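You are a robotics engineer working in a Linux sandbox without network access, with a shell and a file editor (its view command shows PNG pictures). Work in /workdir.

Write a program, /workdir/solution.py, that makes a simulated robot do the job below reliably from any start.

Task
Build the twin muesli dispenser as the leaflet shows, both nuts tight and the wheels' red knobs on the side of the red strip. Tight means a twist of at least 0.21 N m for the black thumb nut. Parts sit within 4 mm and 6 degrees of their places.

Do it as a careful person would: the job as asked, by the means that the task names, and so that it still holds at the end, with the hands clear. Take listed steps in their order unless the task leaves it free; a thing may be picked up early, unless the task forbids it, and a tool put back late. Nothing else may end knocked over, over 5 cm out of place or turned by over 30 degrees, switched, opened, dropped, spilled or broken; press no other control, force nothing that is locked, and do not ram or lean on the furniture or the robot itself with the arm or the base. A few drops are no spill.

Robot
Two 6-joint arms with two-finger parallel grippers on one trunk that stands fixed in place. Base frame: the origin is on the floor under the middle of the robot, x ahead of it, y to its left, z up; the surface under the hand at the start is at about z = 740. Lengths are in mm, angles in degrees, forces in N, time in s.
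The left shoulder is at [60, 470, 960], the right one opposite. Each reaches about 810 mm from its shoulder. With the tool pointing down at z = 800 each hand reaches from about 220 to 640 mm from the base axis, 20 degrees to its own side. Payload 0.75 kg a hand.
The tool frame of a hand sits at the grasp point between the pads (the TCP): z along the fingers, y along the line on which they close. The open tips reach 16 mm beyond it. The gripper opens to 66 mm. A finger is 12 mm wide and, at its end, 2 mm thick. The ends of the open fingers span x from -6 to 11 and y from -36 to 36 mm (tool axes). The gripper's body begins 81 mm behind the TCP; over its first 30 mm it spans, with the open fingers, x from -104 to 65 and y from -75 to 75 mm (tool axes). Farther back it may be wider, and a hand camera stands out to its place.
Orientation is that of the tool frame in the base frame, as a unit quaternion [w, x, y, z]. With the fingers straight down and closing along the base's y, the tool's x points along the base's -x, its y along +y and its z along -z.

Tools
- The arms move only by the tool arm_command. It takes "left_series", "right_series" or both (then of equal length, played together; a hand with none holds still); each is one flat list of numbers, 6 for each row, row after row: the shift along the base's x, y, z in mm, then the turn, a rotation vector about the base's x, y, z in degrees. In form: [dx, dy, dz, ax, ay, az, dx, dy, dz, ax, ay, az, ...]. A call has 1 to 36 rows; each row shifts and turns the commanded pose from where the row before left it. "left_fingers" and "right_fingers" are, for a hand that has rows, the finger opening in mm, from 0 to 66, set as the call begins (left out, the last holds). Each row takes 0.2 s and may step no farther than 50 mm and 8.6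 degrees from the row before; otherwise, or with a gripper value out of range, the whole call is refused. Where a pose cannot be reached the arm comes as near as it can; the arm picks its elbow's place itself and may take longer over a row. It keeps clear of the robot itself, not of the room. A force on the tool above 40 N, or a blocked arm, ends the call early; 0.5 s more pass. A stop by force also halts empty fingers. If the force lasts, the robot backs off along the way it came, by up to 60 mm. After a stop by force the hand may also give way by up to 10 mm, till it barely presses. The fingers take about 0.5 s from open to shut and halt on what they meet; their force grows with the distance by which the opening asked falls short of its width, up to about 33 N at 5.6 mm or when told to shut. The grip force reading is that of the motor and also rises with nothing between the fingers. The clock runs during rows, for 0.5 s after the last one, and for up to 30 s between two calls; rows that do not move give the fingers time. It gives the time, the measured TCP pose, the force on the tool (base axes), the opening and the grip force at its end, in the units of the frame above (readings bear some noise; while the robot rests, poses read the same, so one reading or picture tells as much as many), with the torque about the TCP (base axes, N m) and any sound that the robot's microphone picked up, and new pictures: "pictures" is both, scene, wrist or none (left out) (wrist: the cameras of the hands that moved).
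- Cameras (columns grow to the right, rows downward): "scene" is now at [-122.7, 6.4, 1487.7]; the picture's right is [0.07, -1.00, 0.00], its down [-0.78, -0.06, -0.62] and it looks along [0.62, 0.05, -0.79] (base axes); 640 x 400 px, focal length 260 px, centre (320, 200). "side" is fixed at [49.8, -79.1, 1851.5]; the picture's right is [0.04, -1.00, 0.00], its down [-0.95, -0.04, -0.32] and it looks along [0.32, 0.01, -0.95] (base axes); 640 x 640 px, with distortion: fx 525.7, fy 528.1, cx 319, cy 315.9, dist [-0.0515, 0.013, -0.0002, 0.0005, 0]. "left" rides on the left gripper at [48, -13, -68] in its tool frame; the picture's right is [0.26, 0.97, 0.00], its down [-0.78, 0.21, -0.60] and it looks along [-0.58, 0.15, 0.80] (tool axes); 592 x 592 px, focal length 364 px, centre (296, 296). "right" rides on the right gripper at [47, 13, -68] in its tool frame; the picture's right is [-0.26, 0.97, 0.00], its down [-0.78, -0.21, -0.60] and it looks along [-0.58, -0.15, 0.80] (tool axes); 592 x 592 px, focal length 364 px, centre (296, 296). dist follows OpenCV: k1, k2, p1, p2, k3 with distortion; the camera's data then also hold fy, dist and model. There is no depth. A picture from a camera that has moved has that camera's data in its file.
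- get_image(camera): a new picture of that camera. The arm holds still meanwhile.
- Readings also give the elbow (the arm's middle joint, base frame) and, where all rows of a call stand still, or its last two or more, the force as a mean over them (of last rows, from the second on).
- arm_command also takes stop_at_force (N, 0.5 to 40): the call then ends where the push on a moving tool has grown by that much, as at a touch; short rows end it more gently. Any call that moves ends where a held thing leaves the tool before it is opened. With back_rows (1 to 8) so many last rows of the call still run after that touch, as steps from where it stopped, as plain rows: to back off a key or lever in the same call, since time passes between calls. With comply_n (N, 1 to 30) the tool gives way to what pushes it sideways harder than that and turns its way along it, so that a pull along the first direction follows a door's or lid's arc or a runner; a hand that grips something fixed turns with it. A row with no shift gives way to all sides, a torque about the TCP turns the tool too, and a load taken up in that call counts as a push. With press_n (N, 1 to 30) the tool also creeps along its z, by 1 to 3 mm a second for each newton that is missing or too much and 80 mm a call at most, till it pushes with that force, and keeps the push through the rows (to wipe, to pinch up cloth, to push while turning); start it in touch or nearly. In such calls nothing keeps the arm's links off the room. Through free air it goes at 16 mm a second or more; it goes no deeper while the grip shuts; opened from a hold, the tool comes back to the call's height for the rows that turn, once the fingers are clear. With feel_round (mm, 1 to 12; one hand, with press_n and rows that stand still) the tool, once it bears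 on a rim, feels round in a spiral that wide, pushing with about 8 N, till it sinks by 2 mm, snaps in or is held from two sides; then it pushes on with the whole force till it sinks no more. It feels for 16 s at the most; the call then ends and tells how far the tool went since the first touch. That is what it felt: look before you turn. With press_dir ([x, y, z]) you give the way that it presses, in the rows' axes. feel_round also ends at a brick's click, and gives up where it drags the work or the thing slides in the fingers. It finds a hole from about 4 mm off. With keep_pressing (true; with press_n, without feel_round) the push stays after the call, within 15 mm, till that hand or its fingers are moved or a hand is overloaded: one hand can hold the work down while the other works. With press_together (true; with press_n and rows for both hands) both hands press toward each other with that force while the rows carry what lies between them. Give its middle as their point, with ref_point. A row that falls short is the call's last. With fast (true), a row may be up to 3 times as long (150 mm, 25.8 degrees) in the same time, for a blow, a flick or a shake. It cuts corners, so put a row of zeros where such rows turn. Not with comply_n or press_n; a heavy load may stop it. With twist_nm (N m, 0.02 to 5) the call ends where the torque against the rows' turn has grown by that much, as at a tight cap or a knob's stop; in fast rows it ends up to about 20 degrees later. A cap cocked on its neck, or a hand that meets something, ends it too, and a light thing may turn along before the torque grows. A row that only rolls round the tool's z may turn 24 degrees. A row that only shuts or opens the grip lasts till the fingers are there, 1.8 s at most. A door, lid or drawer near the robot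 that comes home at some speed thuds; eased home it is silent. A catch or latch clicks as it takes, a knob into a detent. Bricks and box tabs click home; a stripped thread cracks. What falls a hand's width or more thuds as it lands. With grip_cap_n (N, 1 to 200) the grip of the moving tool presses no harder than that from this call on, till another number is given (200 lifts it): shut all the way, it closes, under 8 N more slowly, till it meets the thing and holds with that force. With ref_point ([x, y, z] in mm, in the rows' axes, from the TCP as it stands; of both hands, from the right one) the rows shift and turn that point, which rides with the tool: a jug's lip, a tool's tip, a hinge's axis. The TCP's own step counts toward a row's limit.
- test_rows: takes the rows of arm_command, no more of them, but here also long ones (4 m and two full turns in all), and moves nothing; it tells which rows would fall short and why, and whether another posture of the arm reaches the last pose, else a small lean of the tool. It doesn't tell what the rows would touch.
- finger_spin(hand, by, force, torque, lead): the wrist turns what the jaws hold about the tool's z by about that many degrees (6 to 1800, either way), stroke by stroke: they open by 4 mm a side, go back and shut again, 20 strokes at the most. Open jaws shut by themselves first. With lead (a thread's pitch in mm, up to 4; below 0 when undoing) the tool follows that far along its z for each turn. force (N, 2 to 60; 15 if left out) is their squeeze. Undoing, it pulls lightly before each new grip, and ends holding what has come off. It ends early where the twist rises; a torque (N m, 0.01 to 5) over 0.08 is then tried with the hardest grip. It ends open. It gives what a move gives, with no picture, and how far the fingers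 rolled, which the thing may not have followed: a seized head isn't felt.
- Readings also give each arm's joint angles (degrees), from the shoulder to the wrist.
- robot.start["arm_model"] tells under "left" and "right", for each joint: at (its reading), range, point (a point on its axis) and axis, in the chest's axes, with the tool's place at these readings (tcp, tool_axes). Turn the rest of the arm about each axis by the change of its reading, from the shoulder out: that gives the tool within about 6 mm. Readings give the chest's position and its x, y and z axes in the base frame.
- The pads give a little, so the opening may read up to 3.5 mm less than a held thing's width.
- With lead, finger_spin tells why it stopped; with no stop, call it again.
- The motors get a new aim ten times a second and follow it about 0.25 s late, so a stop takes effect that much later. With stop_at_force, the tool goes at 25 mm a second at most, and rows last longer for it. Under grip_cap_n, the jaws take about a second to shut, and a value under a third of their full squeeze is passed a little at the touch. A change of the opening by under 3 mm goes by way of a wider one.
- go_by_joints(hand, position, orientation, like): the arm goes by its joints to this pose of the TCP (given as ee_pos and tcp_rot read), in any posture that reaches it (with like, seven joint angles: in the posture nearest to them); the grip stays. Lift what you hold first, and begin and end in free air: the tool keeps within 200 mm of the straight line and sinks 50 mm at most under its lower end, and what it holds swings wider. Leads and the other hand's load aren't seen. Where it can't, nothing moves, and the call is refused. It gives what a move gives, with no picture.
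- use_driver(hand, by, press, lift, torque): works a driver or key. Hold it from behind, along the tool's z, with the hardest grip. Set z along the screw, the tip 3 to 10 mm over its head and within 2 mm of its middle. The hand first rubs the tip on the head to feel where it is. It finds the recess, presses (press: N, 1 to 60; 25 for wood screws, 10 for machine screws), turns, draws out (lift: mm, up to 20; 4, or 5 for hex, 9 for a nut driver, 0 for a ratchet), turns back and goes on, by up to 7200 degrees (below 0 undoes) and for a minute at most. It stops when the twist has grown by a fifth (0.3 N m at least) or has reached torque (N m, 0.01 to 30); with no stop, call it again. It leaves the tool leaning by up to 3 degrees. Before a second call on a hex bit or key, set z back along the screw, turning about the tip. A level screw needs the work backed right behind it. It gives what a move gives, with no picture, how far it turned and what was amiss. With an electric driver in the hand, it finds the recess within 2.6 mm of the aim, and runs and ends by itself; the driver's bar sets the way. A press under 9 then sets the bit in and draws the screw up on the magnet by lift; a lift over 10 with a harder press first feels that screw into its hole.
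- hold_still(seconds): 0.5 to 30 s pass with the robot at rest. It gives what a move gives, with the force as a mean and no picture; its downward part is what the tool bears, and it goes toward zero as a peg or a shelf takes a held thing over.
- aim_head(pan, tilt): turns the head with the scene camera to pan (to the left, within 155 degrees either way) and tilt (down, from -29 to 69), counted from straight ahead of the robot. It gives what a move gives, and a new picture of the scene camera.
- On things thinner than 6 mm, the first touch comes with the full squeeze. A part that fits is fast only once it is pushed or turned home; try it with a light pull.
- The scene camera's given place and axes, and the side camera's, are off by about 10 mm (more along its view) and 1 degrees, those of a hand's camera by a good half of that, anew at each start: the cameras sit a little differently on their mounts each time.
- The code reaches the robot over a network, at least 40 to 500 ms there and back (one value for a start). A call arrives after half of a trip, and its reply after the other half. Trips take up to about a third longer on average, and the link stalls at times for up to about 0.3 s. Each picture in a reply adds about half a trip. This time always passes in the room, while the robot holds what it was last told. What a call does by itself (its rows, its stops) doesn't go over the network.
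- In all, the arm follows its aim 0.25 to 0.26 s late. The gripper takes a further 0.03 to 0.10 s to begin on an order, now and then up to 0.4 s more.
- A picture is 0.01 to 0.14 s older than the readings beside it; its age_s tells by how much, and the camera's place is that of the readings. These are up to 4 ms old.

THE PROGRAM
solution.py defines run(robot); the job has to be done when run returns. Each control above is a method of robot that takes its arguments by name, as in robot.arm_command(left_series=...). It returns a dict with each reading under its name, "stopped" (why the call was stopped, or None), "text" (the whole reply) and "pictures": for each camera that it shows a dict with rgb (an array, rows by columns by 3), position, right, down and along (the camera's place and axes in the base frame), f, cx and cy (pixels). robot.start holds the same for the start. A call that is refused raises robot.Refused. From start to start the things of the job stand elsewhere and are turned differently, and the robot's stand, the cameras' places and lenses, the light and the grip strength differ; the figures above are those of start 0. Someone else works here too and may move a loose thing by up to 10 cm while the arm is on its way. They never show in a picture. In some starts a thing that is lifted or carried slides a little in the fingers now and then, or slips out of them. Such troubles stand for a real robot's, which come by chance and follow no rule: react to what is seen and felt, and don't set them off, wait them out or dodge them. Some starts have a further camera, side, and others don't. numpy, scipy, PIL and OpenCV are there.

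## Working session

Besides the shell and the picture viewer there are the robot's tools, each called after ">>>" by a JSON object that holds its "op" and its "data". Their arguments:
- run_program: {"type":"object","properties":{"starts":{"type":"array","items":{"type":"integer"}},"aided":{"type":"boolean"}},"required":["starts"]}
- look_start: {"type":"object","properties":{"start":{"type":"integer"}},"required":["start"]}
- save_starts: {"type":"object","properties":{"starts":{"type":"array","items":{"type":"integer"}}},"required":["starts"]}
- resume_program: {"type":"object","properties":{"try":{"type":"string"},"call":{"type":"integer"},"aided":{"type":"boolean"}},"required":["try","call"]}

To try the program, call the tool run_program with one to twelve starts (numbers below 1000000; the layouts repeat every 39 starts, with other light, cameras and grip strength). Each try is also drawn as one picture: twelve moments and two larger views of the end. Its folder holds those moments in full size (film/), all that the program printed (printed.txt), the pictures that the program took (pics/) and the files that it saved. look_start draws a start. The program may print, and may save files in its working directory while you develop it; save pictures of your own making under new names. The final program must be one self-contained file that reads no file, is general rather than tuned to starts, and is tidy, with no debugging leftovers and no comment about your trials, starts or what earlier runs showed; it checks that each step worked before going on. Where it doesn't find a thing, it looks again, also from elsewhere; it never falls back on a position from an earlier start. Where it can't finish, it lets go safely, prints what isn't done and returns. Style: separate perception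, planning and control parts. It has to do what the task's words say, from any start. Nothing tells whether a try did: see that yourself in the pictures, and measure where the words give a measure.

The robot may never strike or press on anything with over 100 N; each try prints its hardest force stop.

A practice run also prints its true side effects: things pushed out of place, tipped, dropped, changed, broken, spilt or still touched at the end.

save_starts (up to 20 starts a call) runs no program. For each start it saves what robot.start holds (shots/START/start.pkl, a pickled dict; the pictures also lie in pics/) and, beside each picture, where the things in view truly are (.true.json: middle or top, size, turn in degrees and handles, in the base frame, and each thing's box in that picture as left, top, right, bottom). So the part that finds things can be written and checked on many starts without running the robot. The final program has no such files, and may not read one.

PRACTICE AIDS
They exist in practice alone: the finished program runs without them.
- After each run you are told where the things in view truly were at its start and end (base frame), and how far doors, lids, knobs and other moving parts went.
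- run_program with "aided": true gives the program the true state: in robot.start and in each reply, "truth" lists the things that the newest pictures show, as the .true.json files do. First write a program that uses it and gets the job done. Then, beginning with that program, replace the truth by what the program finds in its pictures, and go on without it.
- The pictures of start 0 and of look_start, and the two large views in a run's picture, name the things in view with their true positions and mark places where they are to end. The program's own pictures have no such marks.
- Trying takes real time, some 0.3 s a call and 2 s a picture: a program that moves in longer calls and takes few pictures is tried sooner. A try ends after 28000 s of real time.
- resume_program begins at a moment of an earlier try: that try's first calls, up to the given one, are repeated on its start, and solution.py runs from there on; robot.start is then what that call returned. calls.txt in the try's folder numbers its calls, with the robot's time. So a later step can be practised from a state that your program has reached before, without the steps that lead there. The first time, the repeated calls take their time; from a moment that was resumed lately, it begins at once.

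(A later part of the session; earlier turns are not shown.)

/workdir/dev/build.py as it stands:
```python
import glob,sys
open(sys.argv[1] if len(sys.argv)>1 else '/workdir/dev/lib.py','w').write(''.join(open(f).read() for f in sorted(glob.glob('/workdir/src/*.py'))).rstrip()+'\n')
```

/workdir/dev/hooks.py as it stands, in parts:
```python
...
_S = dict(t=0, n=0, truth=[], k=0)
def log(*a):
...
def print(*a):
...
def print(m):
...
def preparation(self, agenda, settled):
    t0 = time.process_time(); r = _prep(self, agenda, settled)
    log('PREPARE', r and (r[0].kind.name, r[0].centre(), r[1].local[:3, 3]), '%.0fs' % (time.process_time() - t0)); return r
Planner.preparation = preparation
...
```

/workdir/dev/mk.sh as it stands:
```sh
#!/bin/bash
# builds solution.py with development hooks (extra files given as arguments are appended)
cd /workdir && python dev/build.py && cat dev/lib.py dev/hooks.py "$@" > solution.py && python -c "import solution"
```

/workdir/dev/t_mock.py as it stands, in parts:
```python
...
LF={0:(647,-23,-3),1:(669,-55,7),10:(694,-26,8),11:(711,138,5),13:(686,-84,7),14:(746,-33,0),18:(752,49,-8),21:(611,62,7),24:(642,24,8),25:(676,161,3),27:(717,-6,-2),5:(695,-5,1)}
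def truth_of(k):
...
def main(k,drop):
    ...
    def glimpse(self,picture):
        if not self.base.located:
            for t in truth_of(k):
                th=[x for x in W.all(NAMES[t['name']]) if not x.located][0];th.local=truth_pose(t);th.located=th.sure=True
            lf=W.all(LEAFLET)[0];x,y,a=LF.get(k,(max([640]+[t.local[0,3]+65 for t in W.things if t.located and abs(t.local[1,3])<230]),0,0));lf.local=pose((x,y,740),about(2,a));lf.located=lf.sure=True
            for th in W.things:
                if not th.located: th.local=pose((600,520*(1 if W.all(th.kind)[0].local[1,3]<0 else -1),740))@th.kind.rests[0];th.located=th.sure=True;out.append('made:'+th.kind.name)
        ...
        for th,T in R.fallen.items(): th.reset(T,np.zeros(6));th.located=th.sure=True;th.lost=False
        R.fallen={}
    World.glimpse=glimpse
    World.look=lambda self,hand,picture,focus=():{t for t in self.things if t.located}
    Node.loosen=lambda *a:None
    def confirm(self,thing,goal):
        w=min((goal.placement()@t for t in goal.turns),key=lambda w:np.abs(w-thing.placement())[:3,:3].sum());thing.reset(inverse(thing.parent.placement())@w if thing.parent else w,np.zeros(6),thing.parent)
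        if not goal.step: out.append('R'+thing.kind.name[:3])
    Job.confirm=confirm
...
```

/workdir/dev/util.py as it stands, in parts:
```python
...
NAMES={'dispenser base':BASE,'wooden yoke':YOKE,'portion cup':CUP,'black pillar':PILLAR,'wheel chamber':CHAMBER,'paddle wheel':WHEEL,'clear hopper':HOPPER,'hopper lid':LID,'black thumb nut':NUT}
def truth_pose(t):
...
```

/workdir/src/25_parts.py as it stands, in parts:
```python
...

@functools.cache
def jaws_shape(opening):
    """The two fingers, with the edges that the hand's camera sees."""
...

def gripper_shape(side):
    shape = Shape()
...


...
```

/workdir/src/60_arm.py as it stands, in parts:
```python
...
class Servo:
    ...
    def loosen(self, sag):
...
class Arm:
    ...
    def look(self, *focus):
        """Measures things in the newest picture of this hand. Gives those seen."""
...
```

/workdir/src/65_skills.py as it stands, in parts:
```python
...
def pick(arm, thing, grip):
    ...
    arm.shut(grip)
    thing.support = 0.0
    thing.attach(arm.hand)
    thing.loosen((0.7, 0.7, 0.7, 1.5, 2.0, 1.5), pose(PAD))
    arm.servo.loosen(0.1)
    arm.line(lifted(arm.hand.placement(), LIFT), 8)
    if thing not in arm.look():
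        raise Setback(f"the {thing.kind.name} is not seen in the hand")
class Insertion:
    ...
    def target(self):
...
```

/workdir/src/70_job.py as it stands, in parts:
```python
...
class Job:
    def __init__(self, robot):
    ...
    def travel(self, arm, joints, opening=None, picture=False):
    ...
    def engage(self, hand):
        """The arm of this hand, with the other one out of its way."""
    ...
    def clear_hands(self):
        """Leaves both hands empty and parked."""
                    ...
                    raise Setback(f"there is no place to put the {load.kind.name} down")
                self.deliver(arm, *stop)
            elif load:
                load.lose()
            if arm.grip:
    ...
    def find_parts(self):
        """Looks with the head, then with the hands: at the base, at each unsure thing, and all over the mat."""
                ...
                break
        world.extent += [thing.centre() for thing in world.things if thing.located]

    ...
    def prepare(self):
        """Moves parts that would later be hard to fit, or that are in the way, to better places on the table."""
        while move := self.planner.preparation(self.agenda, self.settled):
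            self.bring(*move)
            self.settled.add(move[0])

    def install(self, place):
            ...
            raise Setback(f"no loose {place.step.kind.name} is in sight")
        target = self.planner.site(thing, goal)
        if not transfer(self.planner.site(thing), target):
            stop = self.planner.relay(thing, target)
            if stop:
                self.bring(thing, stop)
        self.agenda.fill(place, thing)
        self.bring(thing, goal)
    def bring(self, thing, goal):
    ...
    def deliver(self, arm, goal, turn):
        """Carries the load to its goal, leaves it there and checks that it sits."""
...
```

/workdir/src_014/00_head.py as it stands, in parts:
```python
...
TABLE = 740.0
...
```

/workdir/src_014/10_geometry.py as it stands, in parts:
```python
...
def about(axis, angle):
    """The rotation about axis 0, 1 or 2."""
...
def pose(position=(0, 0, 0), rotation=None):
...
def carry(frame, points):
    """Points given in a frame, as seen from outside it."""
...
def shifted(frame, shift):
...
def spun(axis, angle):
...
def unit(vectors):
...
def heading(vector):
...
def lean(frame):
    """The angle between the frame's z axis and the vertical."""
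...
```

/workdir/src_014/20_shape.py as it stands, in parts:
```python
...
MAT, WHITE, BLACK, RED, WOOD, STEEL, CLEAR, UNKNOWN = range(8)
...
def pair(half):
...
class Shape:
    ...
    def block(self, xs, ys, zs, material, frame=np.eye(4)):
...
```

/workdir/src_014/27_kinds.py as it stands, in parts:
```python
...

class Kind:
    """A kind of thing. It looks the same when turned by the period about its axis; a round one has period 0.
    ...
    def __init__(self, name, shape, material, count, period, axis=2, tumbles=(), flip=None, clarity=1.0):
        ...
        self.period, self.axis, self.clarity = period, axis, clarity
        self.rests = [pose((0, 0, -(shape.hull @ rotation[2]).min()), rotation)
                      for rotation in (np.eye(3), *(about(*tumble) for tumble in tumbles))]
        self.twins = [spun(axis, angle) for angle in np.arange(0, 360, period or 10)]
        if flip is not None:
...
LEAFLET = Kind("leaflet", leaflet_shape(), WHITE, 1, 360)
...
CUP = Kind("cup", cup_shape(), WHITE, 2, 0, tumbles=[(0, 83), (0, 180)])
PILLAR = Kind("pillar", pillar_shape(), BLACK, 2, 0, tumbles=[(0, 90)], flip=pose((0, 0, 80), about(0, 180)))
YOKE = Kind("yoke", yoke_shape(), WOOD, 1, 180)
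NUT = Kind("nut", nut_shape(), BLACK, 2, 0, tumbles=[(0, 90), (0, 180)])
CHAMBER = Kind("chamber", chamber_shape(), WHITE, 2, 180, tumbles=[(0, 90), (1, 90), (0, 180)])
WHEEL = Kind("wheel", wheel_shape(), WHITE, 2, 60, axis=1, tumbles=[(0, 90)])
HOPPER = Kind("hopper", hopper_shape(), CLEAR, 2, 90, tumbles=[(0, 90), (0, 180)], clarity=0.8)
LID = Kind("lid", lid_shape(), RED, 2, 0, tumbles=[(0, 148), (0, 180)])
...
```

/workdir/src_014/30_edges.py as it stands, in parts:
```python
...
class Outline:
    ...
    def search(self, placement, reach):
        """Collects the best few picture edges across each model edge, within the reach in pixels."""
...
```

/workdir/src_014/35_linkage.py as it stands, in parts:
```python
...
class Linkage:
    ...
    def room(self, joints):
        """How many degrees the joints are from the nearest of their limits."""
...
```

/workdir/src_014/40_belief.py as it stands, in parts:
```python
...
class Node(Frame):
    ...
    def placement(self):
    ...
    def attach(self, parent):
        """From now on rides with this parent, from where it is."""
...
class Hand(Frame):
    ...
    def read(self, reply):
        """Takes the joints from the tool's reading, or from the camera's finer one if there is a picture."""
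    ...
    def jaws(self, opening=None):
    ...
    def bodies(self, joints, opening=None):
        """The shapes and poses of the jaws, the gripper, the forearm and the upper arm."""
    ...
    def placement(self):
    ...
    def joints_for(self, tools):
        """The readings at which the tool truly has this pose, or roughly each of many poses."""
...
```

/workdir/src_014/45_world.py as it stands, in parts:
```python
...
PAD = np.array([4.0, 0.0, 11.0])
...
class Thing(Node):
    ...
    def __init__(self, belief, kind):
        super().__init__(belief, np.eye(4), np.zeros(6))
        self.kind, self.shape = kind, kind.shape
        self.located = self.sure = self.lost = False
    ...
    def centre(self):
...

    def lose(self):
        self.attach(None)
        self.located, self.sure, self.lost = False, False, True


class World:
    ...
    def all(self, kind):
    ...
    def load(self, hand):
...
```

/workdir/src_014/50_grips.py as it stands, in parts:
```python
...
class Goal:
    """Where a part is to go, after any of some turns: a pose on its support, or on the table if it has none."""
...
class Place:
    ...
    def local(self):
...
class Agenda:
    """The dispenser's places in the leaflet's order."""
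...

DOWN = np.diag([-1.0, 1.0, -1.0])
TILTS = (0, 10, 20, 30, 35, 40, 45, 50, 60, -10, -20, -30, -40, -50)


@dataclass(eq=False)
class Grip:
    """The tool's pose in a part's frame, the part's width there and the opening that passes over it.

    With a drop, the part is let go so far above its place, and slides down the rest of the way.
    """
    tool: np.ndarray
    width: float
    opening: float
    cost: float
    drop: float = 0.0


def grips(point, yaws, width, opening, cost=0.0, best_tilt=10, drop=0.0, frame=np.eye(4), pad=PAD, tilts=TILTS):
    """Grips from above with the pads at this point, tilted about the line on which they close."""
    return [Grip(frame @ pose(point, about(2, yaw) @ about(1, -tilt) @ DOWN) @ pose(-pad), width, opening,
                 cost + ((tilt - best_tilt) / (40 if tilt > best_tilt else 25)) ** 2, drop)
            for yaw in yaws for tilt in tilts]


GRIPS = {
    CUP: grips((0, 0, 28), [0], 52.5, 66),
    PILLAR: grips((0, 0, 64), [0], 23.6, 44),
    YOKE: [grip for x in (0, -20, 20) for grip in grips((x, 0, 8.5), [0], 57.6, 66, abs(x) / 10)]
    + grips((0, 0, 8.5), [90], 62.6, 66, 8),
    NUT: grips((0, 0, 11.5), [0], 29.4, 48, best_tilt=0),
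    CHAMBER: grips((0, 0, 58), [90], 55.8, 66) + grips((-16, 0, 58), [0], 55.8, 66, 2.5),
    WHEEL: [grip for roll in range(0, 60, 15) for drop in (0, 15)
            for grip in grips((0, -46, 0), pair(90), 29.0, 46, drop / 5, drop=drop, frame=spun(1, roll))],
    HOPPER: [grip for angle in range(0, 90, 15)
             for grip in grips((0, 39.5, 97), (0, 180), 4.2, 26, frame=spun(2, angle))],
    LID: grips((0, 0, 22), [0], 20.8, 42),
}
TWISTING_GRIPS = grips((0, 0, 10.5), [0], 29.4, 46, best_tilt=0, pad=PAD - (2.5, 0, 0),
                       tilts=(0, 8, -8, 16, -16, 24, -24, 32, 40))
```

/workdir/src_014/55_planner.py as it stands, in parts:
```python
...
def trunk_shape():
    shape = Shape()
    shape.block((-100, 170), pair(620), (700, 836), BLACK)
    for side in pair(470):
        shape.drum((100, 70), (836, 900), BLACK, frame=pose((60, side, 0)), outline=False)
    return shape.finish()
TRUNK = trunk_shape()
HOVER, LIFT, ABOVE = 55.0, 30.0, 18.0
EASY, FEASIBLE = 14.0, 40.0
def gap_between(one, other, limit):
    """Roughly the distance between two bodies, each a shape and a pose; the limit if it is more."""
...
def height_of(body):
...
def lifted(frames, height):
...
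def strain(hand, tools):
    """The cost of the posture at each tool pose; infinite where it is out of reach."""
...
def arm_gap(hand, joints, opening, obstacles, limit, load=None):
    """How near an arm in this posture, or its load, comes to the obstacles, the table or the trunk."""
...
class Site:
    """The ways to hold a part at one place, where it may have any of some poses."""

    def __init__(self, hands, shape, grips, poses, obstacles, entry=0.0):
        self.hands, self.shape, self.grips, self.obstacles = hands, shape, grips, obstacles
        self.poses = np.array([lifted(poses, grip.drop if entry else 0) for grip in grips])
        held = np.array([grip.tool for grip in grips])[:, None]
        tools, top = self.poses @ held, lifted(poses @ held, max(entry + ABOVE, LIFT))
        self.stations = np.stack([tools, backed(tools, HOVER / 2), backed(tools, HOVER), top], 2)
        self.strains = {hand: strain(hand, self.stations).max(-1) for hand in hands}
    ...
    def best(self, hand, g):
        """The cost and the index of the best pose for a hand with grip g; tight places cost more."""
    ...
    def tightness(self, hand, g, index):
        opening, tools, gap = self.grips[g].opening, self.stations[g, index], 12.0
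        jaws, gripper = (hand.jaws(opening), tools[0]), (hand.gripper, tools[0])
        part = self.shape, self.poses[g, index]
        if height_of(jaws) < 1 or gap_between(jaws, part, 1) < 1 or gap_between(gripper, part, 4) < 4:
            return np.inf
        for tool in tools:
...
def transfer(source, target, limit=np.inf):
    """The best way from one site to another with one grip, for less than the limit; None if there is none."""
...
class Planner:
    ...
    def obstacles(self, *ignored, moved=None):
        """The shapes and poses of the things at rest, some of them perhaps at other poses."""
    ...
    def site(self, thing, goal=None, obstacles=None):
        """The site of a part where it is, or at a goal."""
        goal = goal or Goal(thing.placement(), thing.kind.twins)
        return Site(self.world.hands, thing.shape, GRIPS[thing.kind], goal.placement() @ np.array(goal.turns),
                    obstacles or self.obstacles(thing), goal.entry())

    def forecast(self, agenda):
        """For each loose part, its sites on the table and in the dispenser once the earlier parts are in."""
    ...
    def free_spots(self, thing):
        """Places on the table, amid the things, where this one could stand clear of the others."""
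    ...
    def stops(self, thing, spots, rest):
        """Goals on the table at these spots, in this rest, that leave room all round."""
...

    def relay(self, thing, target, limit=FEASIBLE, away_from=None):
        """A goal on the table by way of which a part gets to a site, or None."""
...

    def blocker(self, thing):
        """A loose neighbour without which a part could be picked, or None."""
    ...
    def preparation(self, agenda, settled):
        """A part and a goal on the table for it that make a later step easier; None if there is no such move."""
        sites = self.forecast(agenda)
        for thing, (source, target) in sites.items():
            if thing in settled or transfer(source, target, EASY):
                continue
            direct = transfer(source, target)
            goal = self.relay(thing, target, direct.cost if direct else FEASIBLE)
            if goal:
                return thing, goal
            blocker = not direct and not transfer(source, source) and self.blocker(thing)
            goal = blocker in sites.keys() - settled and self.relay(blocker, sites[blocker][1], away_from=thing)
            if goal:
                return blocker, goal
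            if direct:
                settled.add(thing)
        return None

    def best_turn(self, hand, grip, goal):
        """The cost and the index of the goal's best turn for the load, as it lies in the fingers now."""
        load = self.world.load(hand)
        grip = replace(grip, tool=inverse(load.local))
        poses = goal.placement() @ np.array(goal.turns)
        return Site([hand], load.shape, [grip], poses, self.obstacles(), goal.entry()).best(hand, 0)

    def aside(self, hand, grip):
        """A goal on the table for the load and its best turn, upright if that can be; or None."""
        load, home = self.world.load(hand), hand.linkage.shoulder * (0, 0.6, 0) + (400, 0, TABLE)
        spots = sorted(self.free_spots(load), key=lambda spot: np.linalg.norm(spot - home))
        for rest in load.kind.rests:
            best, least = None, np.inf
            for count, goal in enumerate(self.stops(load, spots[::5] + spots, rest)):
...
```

View /workdir/tmp/m.png

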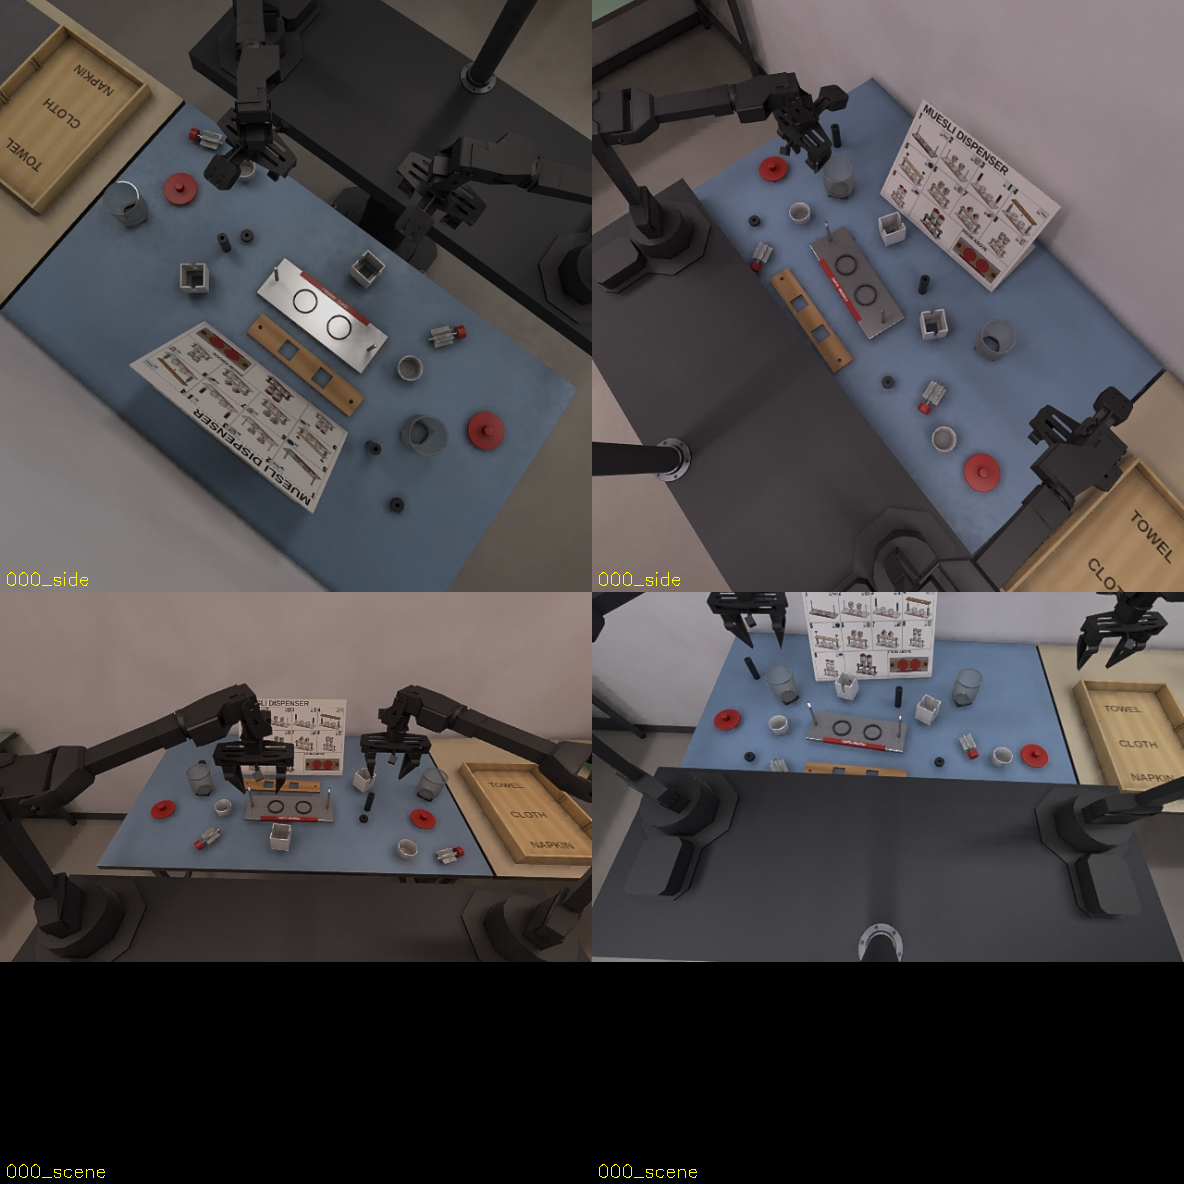

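```bash
cd /workdir; export OMP_NUM_THREADS=1; python - <<'EOF'
def sub(f, a, b):
    s=open(f).read(); assert s.count(a)==1,(f,a,s.count(a)); open(f,'w').write(s.replace(a,b))
sub('src/55_planner.py','shape.block((-100, 170), pair(620), (700, 836), BLACK)','shape.block((-100, 184), pair(620), (770, 842), BLACK)')
sub('src/55_planner.py','(836, 900)','(842, 900)')
sub('dev/t_mock.py','LF={0:','LF={12:(655,50,0),0:')
EOF
python dev/build.py; cat > dev/scene.py <<'EOF'
from t_mock import *
def scene(k):
    S=pickle.load(open(f'/workdir/shots/{k}/start.pkl','rb'))
    W=World(S)
    for t in truth_of(k):
        th=[x for x in W.all(NAMES[t['name']]) if not x.located][0];th.local=truth_pose(t);th.located=th.sure=True
    lf=W.all(LEAFLET)[0];x,y,a=LF.get(k,(max([640]+[t.local[0,3]+65 for t in W.things if t.located and abs(t.local[1,3])<230]),0,0));lf.local=pose((x,y,740),about(2,a));lf.located=lf.sure=True
    for th in W.things:
        if not th.located: th.local=pose((600,520*(1 if W.all(th.kind)[0].local[1,3]<0 else -1),740))@th.kind.rests[0];th.located=th.sure=True
    W.extent=[t.centre() for t in W.things]
    return W,Planner(W),Agenda(W)
def table(site):
    for h in site.hands:
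        for g,grip in enumerate(site.grips):
            s=site.strains[h][g].min()
            if np.isfinite(s): print(h.name,g,carry(grip.tool,PAD).round(),'tilt %.0f'%(180-lean(grip.tool)),'strain %.1f'%s,'best %.1f'%site.best(h,g)[0])
EOF
cd dev; python - <<'EOF'
from scene import *
W,P,A=scene(12); y=W.all(YOKE)[0]
s,t=P.forecast(A)[y]
print('source');table(s);print('target');table(t)
print(len(P.free_spots(y)), len(list(P.stops(y,P.free_spots(y),y.kind.rests[0]))))
EOF
```

```text
source
left 45 [0. 0. 8.] tilt 30 strain 3.0 best inf
left 46 [0. 0. 9.] tilt 35 strain 2.9 best inf
left 47 [0. 0. 8.] tilt 40 strain 3.1 best inf
left 48 [0. 0. 8.] tilt 45 strain 3.5 best inf
left 49 [0. 0. 8.] tilt 50 strain 4.2 best inf
left 50 [0. 0. 9.] tilt 60 strain 5.9 best inf
left 53 [0. 0. 8.] tilt 30 strain 3.1 best inf
left 54 [0. 0. 8.] tilt 40 strain 3.2 best inf
left 55 [0. 0. 8.] tilt 50 strain 4.1 best inf
target
left 1 [0. 0. 8.] tilt 10 strain 0.7 best 0.7
left 2 [0. 0. 8.] tilt 20 strain 0.5 best 0.5
left 3 [0. 0. 8.] tilt 30 strain 1.0 best 1.0
left 4 [0. 0. 9.] tilt 35 strain 1.3 best 1.3
left 5 [0. 0. 8.] tilt 40 strain 1.7 best 1.7
left 6 [0. 0. 8.] tilt 45 strain 2.2 best 2.2
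left 7 [0. 0. 8.] tilt 50 strain 2.8 best inf
left 8 [0. 0. 9.] tilt 60 strain 4.1 best inf
left 9 [0. 0. 9.] tilt 10 strain 0.8 best 0.8
left 10 [0. 0. 8.] tilt 20 strain 0.8 best 0.8
left 11 [0. 0. 8.] tilt 30 strain 1.2 best 1.2
left 12 [0. 0. 8.] tilt 40 strain 1.8 best 4.4
left 13 [0. 0. 8.] tilt 50 strain 2.7 best inf
left 15 [-20.   0.   8.] tilt 10 strain 0.3 best 0.3
left 16 [-20.   0.   8.] tilt 20 strain 0.5 best 0.5
left 17 [-20.   0.   8.] tilt 30 strain 1.0 best 1.0
left 18 [-20.   0.   9.] tilt 35 strain 1.3 best 1.3
left 19 [-20.   0.   8.] tilt 40 strain 1.8 best 1.9
left 20 [-20.   0.   8.] tilt 45 strain 2.3 best 3.7
left 21 [-20.   0.   8.] tilt 50 strain 2.8 best inf
left 22 [-20.   0.   9.] tilt 60 strain 4.1 best inf
left 23 [-20.   0.   9.] tilt 10 strain 2.1 best 2.1
left 24 [-20.   0.   8.] tilt 20 strain 0.9 best 0.9
left 25 [-20.   0.   8.] tilt 30 strain 1.2 best 1.2
left 26 [-20.   0.   8.] tilt 40 strain 1.8 best 3.2
left 27 [-20.   0.   8.] tilt 50 strain 2.7 best inf
left 28 [20.  0.  8.] tilt 0 strain 2.1 best 2.1
left 30 [20.  0.  8.] tilt 20 strain 0.6 best 0.6
left 31 [20.  0.  8.] tilt 30 strain 1.0 best 1.0
left 32 [20.  0.  9.] tilt 35 strain 1.3 best 1.3
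left 33 [20.  0.  8.] tilt 40 strain 1.7 best 1.7
left 34 [20.  0.  8.] tilt 45 strain 2.2 best 2.2
left 35 [20.  0.  8.] tilt 50 strain 2.8 best inf
left 36 [20.  0.  9.] tilt 60 strain 4.1 best inf
left 37 [20.  0.  9.] tilt 10 strain 0.6 best 0.6
left 38 [20.  0.  8.] tilt 20 strain 0.7 best 0.7
left 39 [20.  0.  8.] tilt 30 strain 1.2 best 1.2
left 40 [20.  0.  8.] tilt 40 strain 1.8 best 2.3
left 41 [20.  0.  8.] tilt 50 strain 2.7 best inf
left 43 [0. 0. 8.] tilt 10 strain 0.7 best 0.7
left 44 [0. 0. 8.] tilt 20 strain 0.5 best 0.5
left 45 [0. 0. 8.] tilt 30 strain 1.0 best 1.0
left 46 [0. 0. 9.] tilt 35 strain 1.3 best 1.3
left 47 [0. 0. 8.] tilt 40 strain 1.7 best 1.7
left 48 [0. 0. 8.] tilt 45 strain 2.2 best 2.2
left 49 [0. 0. 8.] tilt 50 strain 2.8 best 2.8
left 50 [0. 0. 9.] tilt 60 strain 4.1 best inf
left 51 [0. 0. 9.] tilt 10 strain 0.8 best 0.8
left 52 [0. 0. 8.] tilt 20 strain 0.8 best 0.8
left 53 [0. 0. 8.] tilt 30 strain 1.2 best 1.2
left 54 [0. 0. 8.] tilt 40 strain 1.8 best 1.8
left 55 [0. 0. 8.] tilt 50 strain 2.7 best inf
right 3 [0. 0. 8.] tilt 30 strain 3.4 best 3.4
right 4 [0. 0. 9.] tilt 35 strain 2.1 best 2.1
right 5 [0. 0. 8.] tilt 40 strain 2.2 best 2.2
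right 6 [0. 0. 8.] tilt 45 strain 2.5 best 2.5
right 7 [0. 0. 8.] tilt 50 strain 3.0 best inf
right 8 [0. 0. 9.] tilt 60 strain 4.3 best inf
right 11 [0. 0. 8.] tilt 30 strain 2.5 best 2.5
right 12 [0. 0. 8.] tilt 40 strain 2.3 best 4.9
right 13 [0. 0. 8.] tilt 50 strain 3.0 best inf
right 17 [-20.   0.   8.] tilt 30 strain 1.6 best 1.6
right 18 [-20.   0.   9.] tilt 35 strain 1.6 best 1.6
right 19 [-20.   0.   8.] tilt 40 strain 1.9 best 2.0
right 20 [-20.   0.   8.] tilt 45 strain 2.3 best 3.7
right 21 [-20.   0.   8.] tilt 50 strain 2.8 best inf
right 22 [-20.   0.   9.] tilt 60 strain 4.1 best inf
right 26 [-20.   0.   8.] tilt 40 strain 2.8 best 4.2
right 27 [-20.   0.   8.] tilt 50 strain 3.3 best inf
right 32 [20.  0.  9.] tilt 35 strain 4.2 best 4.2
right 33 [20.  0.  8.] tilt 40 strain 2.7 best 2.7
right 34 [20.  0.  8.] tilt 45 strain 2.9 best 2.9
right 35 [20.  0.  8.] tilt 50 strain 3.2 best inf
right 36 [20.  0.  9.] tilt 60 strain 4.5 best inf
right 39 [20.  0.  8.] tilt 30 strain 1.7 best 1.7
right 40 [20.  0.  8.] tilt 40 strain 2.0 best 2.5
right 41 [20.  0.  8.] tilt 50 strain 2.8 best inf
right 47 [0. 0. 8.] tilt 40 strain 3.5 best 3.5
right 48 [0. 0. 8.] tilt 45 strain 3.5 best 3.5
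right 49 [0. 0. 8.] tilt 50 strain 3.8 best 3.8
right 50 [0. 0. 9.] tilt 60 strain 5.0 best inf
right 54 [0. 0. 8.] tilt 40 strain 3.4 best 3.4
right 55 [0. 0. 8.] tilt 50 strain 3.9 best inf
45 8
```

```bash
cd /workdir/dev; export OMP_NUM_THREADS=1; python - <<'EOF'
from scene import *
W,P,A=scene(12); y=W.all(YOKE)[0]
s,t=P.forecast(A)[y]
h=W.hands[0]
print(y.placement())
for g in (5,6,7,12,13,20,34):
  for i in 0,1:
    T=s.stations[g,i,0]; q=h.joints_for(T); print(g,i,T[:3,3],T[:3,2],q,h.linkage.room(q), np.linalg.norm(T[:3,3]-199.75*T[:3,2]-h.linkage.shoulder))
EOF
```

```text
[[ -0.02   1.     0.   595.  ]
 [ -1.    -0.02   0.    85.  ]
 [  0.     0.     1.   740.  ]
 [  0.     0.     0.     1.  ]]
5 0 [595.07  89.01 759.5 ] [-0.01 -0.64 -0.77] [-25.18  72.91  32.31 -41.19  62.93  81.34] -3.906439787495998 595.6281959774903
5 1 [594.93  80.99 759.5 ] [ 0.01  0.64 -0.77] [ -44.16   82.43   11.23   30.61  112.95 -127.77] -13.431520927848794 744.1088448081669
6 0 [595.09  89.95 759.11] [-0.01 -0.71 -0.71] [-23.96  72.07  36.45 -48.17  60.91  87.59] -3.0743043728281947 591.2345725176231
6 1 [594.91  80.05 759.11] [ 0.01  0.71 -0.71] [ -44.93   83.31   11.23   34.4   115.67 -127.2 ] -14.30738497209299 754.4555692114038
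7 0 [595.1   90.85 758.63] [-0.01 -0.77 -0.64] [-22.81  72.07  39.17 -55.11  60.13  93.63] -3.0699589590804663 587.9356759325599
7 1 [594.9   79.15 758.63] [ 0.01  0.77 -0.64] [ -45.62   84.25   11.23   38.27  118.31 -126.41] -15.250174062307536 764.4353969400897
12 0 [594.82  74.87 754.36] [ 0.01  0.64 -0.77] [-44.51  82.8   11.23  30.38 112.8   51.71] -13.803732134680246 748.6500116148474
12 1 [595.18  95.13 754.36] [-0.01 -0.64 -0.77] [-24.64  72.42  34.33 -41.77  62.12 -97.08] -3.422382753099967 593.5861078365897
13 0 [594.81  74.   752.51] [ 0.01  0.77 -0.64] [-45.89  84.68  11.23  37.98 118.14  53.05] -15.679145266865547 768.6460247685598
13 1 [595.19  96.   752.51] [-0.01 -0.77 -0.64] [-22.34  72.27  40.   -55.57  59.89 -85.1 ] -3.2732407813520723 586.8540811204679
20 0 [595.44 109.95 759.11] [-0.01 -0.71 -0.71] [-22.14  69.27  42.27 -49.46  60.21  91.48] -0.2715258545833592 583.7652951425415
20 1 [594.56  60.05 759.11] [ 0.01  0.71 -0.71] [ -46.01   83.22   11.23   33.91  116.34 -128.14] -14.224787140612833 768.423810147868
34 0 [594.74  69.95 759.11] [-0.01 -0.71 -0.71] [-25.72  76.12  28.13 -46.36  62.57  82.71] -7.118278393340859 599.278499253339
34 1 [595.26 100.05 759.11] [ 0.01  0.71 -0.71] [ -43.81   83.39   11.23   34.9   114.96 -126.24] -14.391379720904126 740.7639703887062
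```

```bash
cd /workdir/dev; export OMP_NUM_THREADS=1; python - <<'EOF'
import pickle
S=pickle.load(open('/workdir/shots/12/start.pkl','rb'))
for j in S['arm_model']['right']['joints'] if 'joints' in S['arm_model']['right'] else S['arm_model']['right']: print(j)
EOF
grep -h "joints allow" /workdir/runs/*/log.txt | head -3; grep -rn "joints allow" /workdir/runs/00[24567]*/printed.txt | head -3; ls /workdir/ex /workdir/dev
```

```text
at
range
point
axis
slides
tcp
tool_axes
[2 5s] TEXT arm_command  left joints allow a turn about the tool's z of: [160.0, -180.0] | stopped: None
[4 9s] TEXT arm_command  right joints allow a turn about the tool's z of: [180.0, -170.0] | stopped: None
[6 22s] TEXT arm_command  left joints allow a turn about the tool's z of: [160.0, -180.0] | stopped: None
/workdir/runs/004_start0/printed.txt:21:right joints allow a turn about the tool's z of: [170.0, -170.0]
/workdir/runs/005_start0/printed.txt:77:left joints allow a turn about the tool's z of: [180.0, -170.0]
/workdir/runs/005_start0/printed.txt:99:left joints allow a turn about the tool's z of: [180.0, -170.0]
/workdir/dev:
build.py
bundle.py
calib.py
errm.py
fing.py
fing2.py
force.py
fric.py
hooks.py
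keys.py
lib.py
mk.sh
mk_leaf.py
parts_param.py
resume.sh
scene.py
t_col.py
t_ekf.py
t_leaf.py
t_mock.py
t_plan.py
t_scene.py
t_survey.py
t_why.py
t_world.py
util.py
x_servo.py

/workdir/ex:
base.py
e2.py
e3.py
e4.py
e5.py
```

```bash
cd /workdir/dev; export OMP_NUM_THREADS=1; python - <<'EOF'
import pickle
S=pickle.load(open('/workdir/shots/12/start.pkl','rb'))
m=S['arm_model']['right']
for k in m: print(k,m[k])
EOF
cd /workdir; python - <<'EOF'
import glob,re,numpy as np
q=[]
for f in glob.glob('runs/01*/log.txt'):
    for l in open(f):
        m=re.search(r' q \[(.*)\]',l)
        if m: q.append([float(x) for x in m.group(1).split()])
q=np.array(q);print(q.min(0),q.max(0))
EOF
```

```text
at [41.24, 9.51, 0.0, 81.78, 0.01, 89.62, 40.87]
range [[-175.0, 175.0], [-104.0, 70.0], [0.0, 0.0], [2.0, 178.0], [-175.0, 175.0], [-105.0, 126.0], [-175.0, 175.0]]
point [[60.0, -470.0, -48.1], [60.0, -470.0, 0.0], [60.0, -470.0, 0.0], [141.4, -398.6, 286.0], [291.8, -266.8, 281.5], [367.0, -200.9, 279.3], [365.7, -201.9, 174.5]]
axis [[0.0, 0.0, 1.0], [-0.6593, 0.7519, 0.0], [0.0, 0.0, 0.0], [-0.6593, 0.7519, 0.0], [0.7517, 0.6591, -0.0226], [-0.6593, 0.7519, 0.0001], [-0.012, -0.0104, -0.9999]]
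slides [False, False, False, False, False, False, False]
tcp [364.6, -202.9, 79.5]
tool_axes [[-0.9999, -0.0058, 0.0113], [-0.0059, 0.9999, -0.0103], [-0.0112, -0.0104, -0.9999]]
[ -64.9   -7.    23.9  -67.    12.4 -152. ] [ 65.2  59.3 143.6  53.6  94.7 139.4]
```

```bash
cd /workdir; export OMP_NUM_THREADS=1; python - <<'EOF'
def sub(f, a, b):
    s=open(f).read(); assert s.count(a)==1,(f,a,s.count(a)); open(f,'w').write(s.replace(a,b))
s=open('src/50_grips.py').read()
i=s.index('DOWN = np.diag')
s=s[:i]+'''DOWN = np.diag([-1.0, 1.0, -1.0])
FROM_ABOVE = (0, 10, 20, 30, 35, 40, 45, 50, 60, -10, -20, -30, -40, -50)
FROM_BELOW = (-60, 70, -70, 90, -90, 110, -110, 125, -125, 135, -135, 150, -150, 180)
ALL_ROUND = FROM_ABOVE + FROM_BELOW


@dataclass(eq=False)
class Grip:
    """The tool's pose in a part's frame, the part's width there and the opening that passes over it.

    With a drop, the part is let go so far above its place, and slides down the rest of the way.
    A skew grip turns the part as the fingers close; the swing is that motion, in the part's frame.
    """
    tool: np.ndarray
    width: float
    opening: float
    cost: float
    drop: float
    swing: np.ndarray

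    def passes(self, shape):
        """Whether the open hand is clear of the part."""
        part = shape, np.eye(4)
        return (gap_between((jaws_shape(self.opening), self.tool), part, 1) >= 1
                and gap_between((gripper_shape(1), self.tool), part, 4) >= 4)


def grips(point, yaws, width, opening, cost=0.0, tilts=FROM_ABOVE, best_tilt=10, drop=0.0, skew=0.0,
          frame=np.eye(4), pad=PAD):
    """Grips with the pads at this point, tilted about the line on which they close."""
    swing = pose(point, about(2, skew)) @ pose(np.negative(point))
    return [Grip(frame @ pose(point, about(2, yaw + skew) @ about(1, -tilt) @ DOWN) @ pose(-pad), width, opening,
                 cost + min(((tilt - best_tilt) / (40 if tilt > best_tilt else 25)) ** 2, 6), drop, swing)
            for yaw in yaws for tilt in tilts]


GRIPS = {
    CUP: grips((0, 0, 28), [0], 52.5, 66, tilts=ALL_ROUND),
    PILLAR: grips((0, 0, 64), [0], 23.6, 44, tilts=ALL_ROUND),
    YOKE: [grip for x in range(-60, 61, 20) for grip in grips((x, 0, 8.5), [0], 57.6, 66, abs(x) / 10)]
    + grips((0, 0, 8.5), [90], 62.6, 66, 8),
    NUT: grips((0, 0, 11.5), [0], 29.4, 48, best_tilt=0) + grips((0, 0, 8.5), [0], 29.4, 48, 2, FROM_BELOW),
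    CHAMBER: grips((0, 0, 58), [90], 55.8, 66, 0, ALL_ROUND) + grips((-16, 0, 58), [0], 55.8, 66, 2.5, ALL_ROUND)
    + [grip for skew in (0, 15, -15, 30, -30)
       for grip in grips((26.2, 0, 67), pair(90), 3.3, 30, 12 + abs(skew) / 10, (0, 30, 40, 50), skew=skew)],
    WHEEL: [grip for roll in range(0, 60, 15) for drop in (0, 15)
            for grip in grips((0, -46, 0), pair(90), 29.0, 46, drop / 5, drop=drop, frame=spun(1, roll))]
    + grips((0, 29, 0), pair(90), 7.8, 28, 12),
    HOPPER: [grip for angle in range(0, 90, 15)
             for grip in grips((0, 39.5, 97), (0, 180), 4.2, 26, frame=spun(2, angle))]
    + grips((0, 0, 7), [0], 56, 66, 6, FROM_BELOW),
    LID: grips((0, 0, 22), [0], 20.8, 42),
}
TWISTING_GRIPS = grips((0, 0, 10.5), [0], 29.4, 46, tilts=(0, 8, -8, 16, -16, 24, -24, 32, 40), best_tilt=0,
                       pad=PAD - (2.5, 0, 0))


@functools.cache
def grips_for(kind):
    return [grip for grip in GRIPS[kind] if grip.passes(kind.shape)]


'''
open('src/50_grips.py','w').write(s)
sub('src/25_parts.py','def gripper_shape(side):','@functools.cache\ndef gripper_shape(side):')
f='src/55_planner.py'
sub(f,'''        jaws, gripper = (hand.jaws(opening), tools[0]), (hand.gripper, tools[0])
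        part = self.shape, self.poses[g, index]
        if height_of(jaws) < 1 or gap_between(jaws, part, 1) < 1 or gap_between(gripper, part, 4) < 4:
''','''        if height_of((hand.jaws(opening), tools[0])) < 1:
''')
sub(f,'''    def __init__(self, hands, shape, grips, poses, obstacles, entry=0.0):
        self.hands, self.shape, self.grips, self.obstacles = hands, shape, grips, obstacles
        self.poses = np.array([lifted(poses, grip.drop if entry else 0) for grip in grips])
        held = np.array([grip.tool for grip in grips])[:, None]
        tools, top = self.poses @ held, lifted(poses @ held, max(entry + ABOVE, LIFT))
''','''    def __init__(self, hands, grips, poses, obstacles, entry=0.0):
        self.hands, self.grips, self.obstacles, self.place = hands, grips, obstacles, poses[0, :3, 3]
        tools = np.array([lifted(poses, grip.drop if entry else 0) @ grip.tool for grip in grips])
        top = lifted(poses @ np.array([grip.tool for grip in grips])[:, None], max(entry + ABOVE, LIFT))
''')
sub(f,'''        return Site(self.world.hands, thing.shape, GRIPS[thing.kind], goal.placement() @ np.array(goal.turns),
''','''        return Site(self.world.hands, grips_for(thing.kind), goal.placement() @ np.array(goal.turns),
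''')
sub(f,'Site([hand], load.shape, [grip], poses','Site([hand], [grip], poses')
s=open(f).read()
i=s.index('    def relay(self'); j=s.index('    def blocker(self')
s=s[:i]+'''    def handy_spots(self, thing, places, away_from=None):
        """A choice of free spots, in easy reach of the arms nearest to some places; those near the thing first."""
        shoulders = [min((hand.linkage.shoulder for hand in self.world.hands),
                         key=lambda shoulder: np.linalg.norm(shoulder - place)) for place in places]
        spots = [spot for spot in self.free_spots(thing)
                 if not away_from or np.linalg.norm(spot - away_from.centre()) > 130]
        spots.sort(key=lambda spot: np.linalg.norm(spot - thing.centre()) + sum(
            max(np.linalg.norm(spot - shoulder) - 500, 0) ** 2 / 10 for shoulder in shoulders))
        return spots[:3] + spots[3:80:8]

    def relay(self, thing, target, rest, limit=FEASIBLE, away_from=None):
        """A goal on the table, in this rest, by way of which a part gets to a site; or None."""
        source, best = self.site(thing), None
        if not all(transfer(site, site) for site in (source, target)):
            return None
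        for goal in self.stops(thing, self.handy_spots(thing, (source.place, target.place), away_from), rest):
            first = transfer(source, self.site(thing, goal), limit)
            onward = first and transfer(self.site(thing, goal, target.obstacles), target, limit - first.cost)
            if onward:
                best, limit = goal, first.cost + onward.cost - 0.5
        return best

    def righting(self, thing):
        """A goal on the table that takes a fallen part a step nearer to standing upright, or None."""
        spots, rests = self.handy_spots(thing, [thing.centre()])[::3], thing.kind.rests
        for count, rest in enumerate(rests):
            better = [goal.local for other in rests[:count or 1] for goal in self.stops(thing, spots, other)]
            goal = better and self.relay(thing, self.site(thing, Goal(np.eye(4), better)), rest, 2 * FEASIBLE)
            if goal:
                return goal
        return None

'''+s[j:]
i=s.index('        for thing, (source, target) in sites.items():'); j=s.index('    def best_turn(self')
s=s[:i]+'''        for thing, (source, target) in sites.items():
            if thing.stands() and (thing in settled or transfer(source, target, EASY)):
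                continue
            direct = thing.stands() and transfer(source, target)
            if thing.stands():
                goal = self.relay(thing, target, thing.kind.rests[0], direct.cost if direct else 2 * FEASIBLE)
            else:
                goal = self.righting(thing)
            if goal:
                return thing, goal
            blocker = not direct and not transfer(source, source) and self.blocker(thing)
            if blocker in sites.keys() - settled:
                goal = self.relay(blocker, sites[blocker][1], blocker.kind.rests[0], away_from=thing)
                if goal:
                    return blocker, goal
            if direct:
                settled.add(thing)
        return None

'''+s[j:]
open(f,'w').write(s)
sub(f,'''        """A goal on the table for the load and its best turn, upright if that can be; or None."""''',
'''        """A goal on the table for the load and its best turn: upright, else in another rest, else as it hangs."""''')
sub(f,'''        for rest in load.kind.rests:
            best, least''','''        for rest in load.kind.rests + [lifted(grounded(load.shape, DOWN @ load.local[:3, :3]), 6)]:
            best, least''')
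sub('src/27_kinds.py','''class Kind:''','''def grounded(shape, rotation):
    """The pose, so turned, in which a shape just touches the plane z = 0."""
    return pose((0, 0, -(shape.hull @ rotation[2]).min()), rotation)


class Kind:''')
sub('src/27_kinds.py','''        self.rests = [pose((0, 0, -(shape.hull @ rotation[2]).min()), rotation)
                      for rotation in (np.eye(3), *(about(*tumble) for tumble in tumbles))]
''','''        self.rests = [grounded(shape, about(*tumble)) for tumble in ((0, 0), *tumbles)]
''')
f='src/45_world.py'
sub(f,'super().__init__(belief, np.eye(4), np.zeros(6))\n        self.kind','super().__init__(belief, pose((420, 0, TABLE)), np.zeros(6))\n        self.kind')
sub(f,'''    def lose(self):
        self.attach(None)
        self.located, self.sure, self.lost = False, False, True
''','''    def stands(self):
        return min(lean(self.placement() @ twin) for twin in self.kind.twins) < 15

    def distrust(self):
        self.sure, self.lost = False, True

    def lose(self):
        self.attach(None)
        self.distrust()
        self.located = False
''')
sub('src/65_skills.py','''    thing.attach(arm.hand)
    thing.loosen((0.7, 0.7, 0.7, 1.5, 2.0, 1.5), pose(PAD))
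''','''    thing.attach(arm.hand)
    astray = carry(thing.local @ grip.tool, PAD)[1]
    thing.local = shifted(thing.local, (0, -astray, 0)) @ grip.swing
    thing.loosen((0.7, 0.7 + abs(astray) / 2, 0.7, 1.5, 2.0, 1.5), pose(PAD))
''')
f='src/70_job.py'
sub(f,'''                self.deliver(arm, *stop)
''','''                self.deliver(arm, *stop)
                load.distrust()
''')
sub(f,'''        world.extent += [''','''        for thing in missing:
            thing.distrust()
        world.extent += [''')
sub(f,'''        """Moves parts that would later be hard to fit, or that are in the way, to better places on the table."""
        while move := self.planner.preparation(self.agenda, self.settled):
            self.bring(*move)
            self.settled.add(move[0])
''','''        """Stands fallen parts up, and moves those that would be hard to fit or are in the way to better places."""
        for _ in self.agenda.places:
            thing, goal = self.planner.preparation(self.agenda, self.settled)
            if thing is None:
                break
            stood = thing.stands()
            self.bring(thing, goal)
            if stood:
                self.settled.add(thing)
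            else:
                thing.distrust()
                self.clear_hands()
                self.find_parts()
''')
sub(f,'''        target = self.planner.site(thing, goal)
        if not transfer(self.planner.site(thing), target):
            stop = self.planner.relay(thing, target)
            if stop:
                self.bring(thing, stop)
''','')
sub('src/55_planner.py','''                settled.add(thing)
        return None
''','''                settled.add(thing)
        return None, None
''')
sub('src/55_planner.py','that make a later step easier; None if there is no such move.','that make a later step easier, if there is such a move.')
sub('dev/hooks.py',"r and (r[0].kind.name","r[0] and (r[0].kind.name")
sub('dev/t_mock.py',"if not goal.step: out.append('R'+thing.kind.name[:3])","if not goal.step: out.append('R'+thing.kind.name[:3]+('' if thing.stands() else '%.0f'%lean(w)))")
sub('dev/t_mock.py',"        R.fallen={}\n","        R.fallen={}\n        for th in W.things:\n            if th.located: th.sure=True;th.lost=False\n")
EOF
python dev/build.py; cd dev; python - <<'EOF'
from scene import *
t=time.time()
for k in GRIPS: print(k.name,len(GRIPS[k]),len(grips_for(k)))
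print(time.time()-t)
print([(round(heading(g.swing[:,0])),round(180-lean(g.tool))) for g in grips_for(CHAMBER) if g.width<5])
print([(round(180-lean(g.tool))) for g in grips_for(WHEEL) if g.width<9])
print([(round(180-lean(g.tool))) for g in grips_for(HOPPER) if g.width>9])
EOF
(python t_mock.py 12 > ../tmp/a.txt &  python t_mock.py 21 > ../tmp/b.txt; wait); cat ../tmp/a.txt ../tmp/b.txt
```

```text
cup 28 28
pillar 28 28
yoke 112 91
nut 28 28
chamber 96 84
wheel 252 224
hopper 182 132
lid 14 14
0.4796879291534424
[(0, 0), (0, 30), (0, 40), (0, 0), (0, 30), (0, 40), (15, 0), (15, 30), (15, 40), (15, 50), (15, 0), (15, 30), (-15, 0), (-15, 30), (-15, 0), (-15, 30), (-15, 40), (-15, 50), (30, 0), (30, 30), (30, 40), (30, 50), (30, 0), (-30, 0), (-30, 0), (-30, 30), (-30, 40), (-30, 50)]
[]
[70, 90, 90, 110, 110, 125, 125, 135, 135, 150, 150, 180]
12 calls 488 sim 1022 cpu 47 s0/288 s0/288 
     The dispenser is built.
21 calls 413 sim 913 cpu 85 s0/288 s0/288 
     Setback: there is no way to take the wheel to its place. 
     Not done: the wheel at -50 mm along the base, the wheel at +50 mm along the base, the hopper at -50 mm along the base, the hopper at +50 mm along the 
```

```bash
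cd /workdir/dev; export OMP_NUM_THREADS=1; python - <<'EOF'
from scene import *
W,P,A=scene(21); y=[w for w in W.all(WHEEL) if w.centre()[1]>0][0]
s,t=P.forecast(A)[y]
h=W.hands[0]
rows=[]
for g,grip in enumerate(s.grips):
    if grip.drop: continue
    for i in range(6):
        if np.isfinite(s.strains[h][g,i]):
            tool=s.stations[g,i,0]; q=h.joints_for(tool); b=h.bodies(q,grip.opening)
            gaps=[gap_between(x,(TRUNK,np.eye(4)),30) for x in b[:3]]
            other=min(gap_between(x,o,30) for x in b[:3] for o in s.obstacles)
            rows.append((min(gaps),gaps,other,tool[:3,2],tool[:3,0],q,s.strains[h][g,i]))
rows.sort(key=lambda r:-r[0])
for r in rows[:10]: print(np.array(r[1]),'%.0f'%r[2],*r[3:])
print(len(rows))
EOF
```

```text
[-4.28  5.28 30.  ] 30 [-0.61 -0.66 -0.43] [ 0.65 -0.11 -0.75] [  -6.92   39.87  136.56  -52.71   66.47 -149.46] 4.695514813139211
[-6.1  24.85 30.  ] 22 [-0.81 -0.34 -0.48] [ 0.31  0.45 -0.84] [-18.88  39.55 125.51 -37.32  72.71 152.53] 4.02039542612103
[-6.2  12.58 30.  ] 30 [-0.66 -0.39 -0.64] [-0.55 -0.33  0.77] [-17.76  32.22 133.93 -41.8   59.79 -12.03] 2.2601305732424675
[-6.67 18.16 30.  ] 30 [-0.74 -0.45 -0.5 ] [ 0.43  0.26 -0.87] [-15.33  37.77 130.21 -42.28  68.62 170.69] 6.997588884436143
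[-6.88 30.   30.  ] 14 [-0.82 -0.12 -0.56] [-0.35 -0.66  0.66] [-25.25  38.94 121.6  -28.66  72.9  -48.09] 2.736407695369508
[-6.94 30.   30.  ] -3 [-0.89 -0.   -0.45] [ 0.27  0.8  -0.54] [-28.75  43.66 115.07 -25.92  81.89 117.2 ] 3.662835978101374
[-7.03 30.   30.  ] 10 [-0.92 -0.14 -0.35] [ 0.11  0.78 -0.61] [-23.99  47.08 114.91 -30.58  84.66 121.21] 4.451162786861664
[-7.07 30.   30.  ] 2 [-0.89 -0.   -0.45] [-0.27 -0.8   0.54] [-27.69  44.37 115.03 -25.02  81.45 -62.17] 3.4140597113410083
[-7.11 30.   30.  ] 13 [-0.87 -0.23 -0.43] [ 0.21  0.63 -0.75] [-21.78  42.8  120.29 -33.36  78.23 136.08] 3.979810298494949
[-7.19 30.   30.  ] 18 [-0.82 -0.12 -0.56] [ 0.35  0.66 -0.66] [-26.27  37.92 121.96 -29.43  73.31 131.25] 3.1135766880620688
176
```

```bash
cd /workdir; export OMP_NUM_THREADS=1; python - <<'EOF'
def sub(f, a, b):
    s=open(f).read(); assert s.count(a)==1,(f,a,s.count(a)); open(f,'w').write(s.replace(a,b))
sub('src/50_grips.py',"    + grips((0, 29, 0), pair(90), 7.8, 28, 12),","    + [grip for y in (-10, 12) for grip in grips((0, y, 0), pair(90), 42.0, 58, 8)],")
EOF
cat > tmp/plat.py <<'EOF'

def _exp(self):
    hand = self.world.hands[0]; arm = self.engage(hand); out = []
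    wheel = max(self.world.all(WHEEL), key=lambda w: w.centre()[1]); log('wheel', wheel.centre())
    spot = np.r_[wheel.centre()[:2], 790.0] - (25, 0, 0)
    eye, ray = hand.camera.local[:3, 3], hand.camera.local[:3, :3] @ unit((0, 0, 1))
    tools = np.array([pose(spot, about(2, yaw) @ about(1, -tilt) @ DOWN) @ pose(-eye - far * ray) for yaw in range(0, 360, 10) for tilt in range(-40, 41, 10) for far in (200, 240)])
    rays, postures = tools[:, :3, :3] @ ray, hand.joints_for(tools); obstacles = self.planner.obstacles()
    for want in (-0.9, 0, -0.3), (-0.7, -0.2, -0.7), (-0.3, -0.3, -0.9), (0, -0.5, -0.8), (-0.4, -0.8, -0.4):
        costs = 0.2 * strain(hand, tools) - 30 * rays @ unit(want)
        for i in np.argsort(costs)[:200]:
            if np.isfinite(costs[i]) and arm_gap(hand, postures[i], 66, obstacles, 35) >= 35: break
        try: self.travel(arm, postures[i], 66, picture=True)
        except Setback as e: log('SB', e); continue
        pic = arm.picture; arm.look(wheel); log('view', rays[i])
        out.append((pic, hand.camera.placement(), wheel.placement()))
    pickle.dump(out, open('views.pkl', 'wb')); builtins.print([t for t in _S['truth'] if 'wheel' in t['name']])
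Job.assemble = _exp
EOF
dev/mk.sh tmp/plat.py
```

```text
(no output)
```

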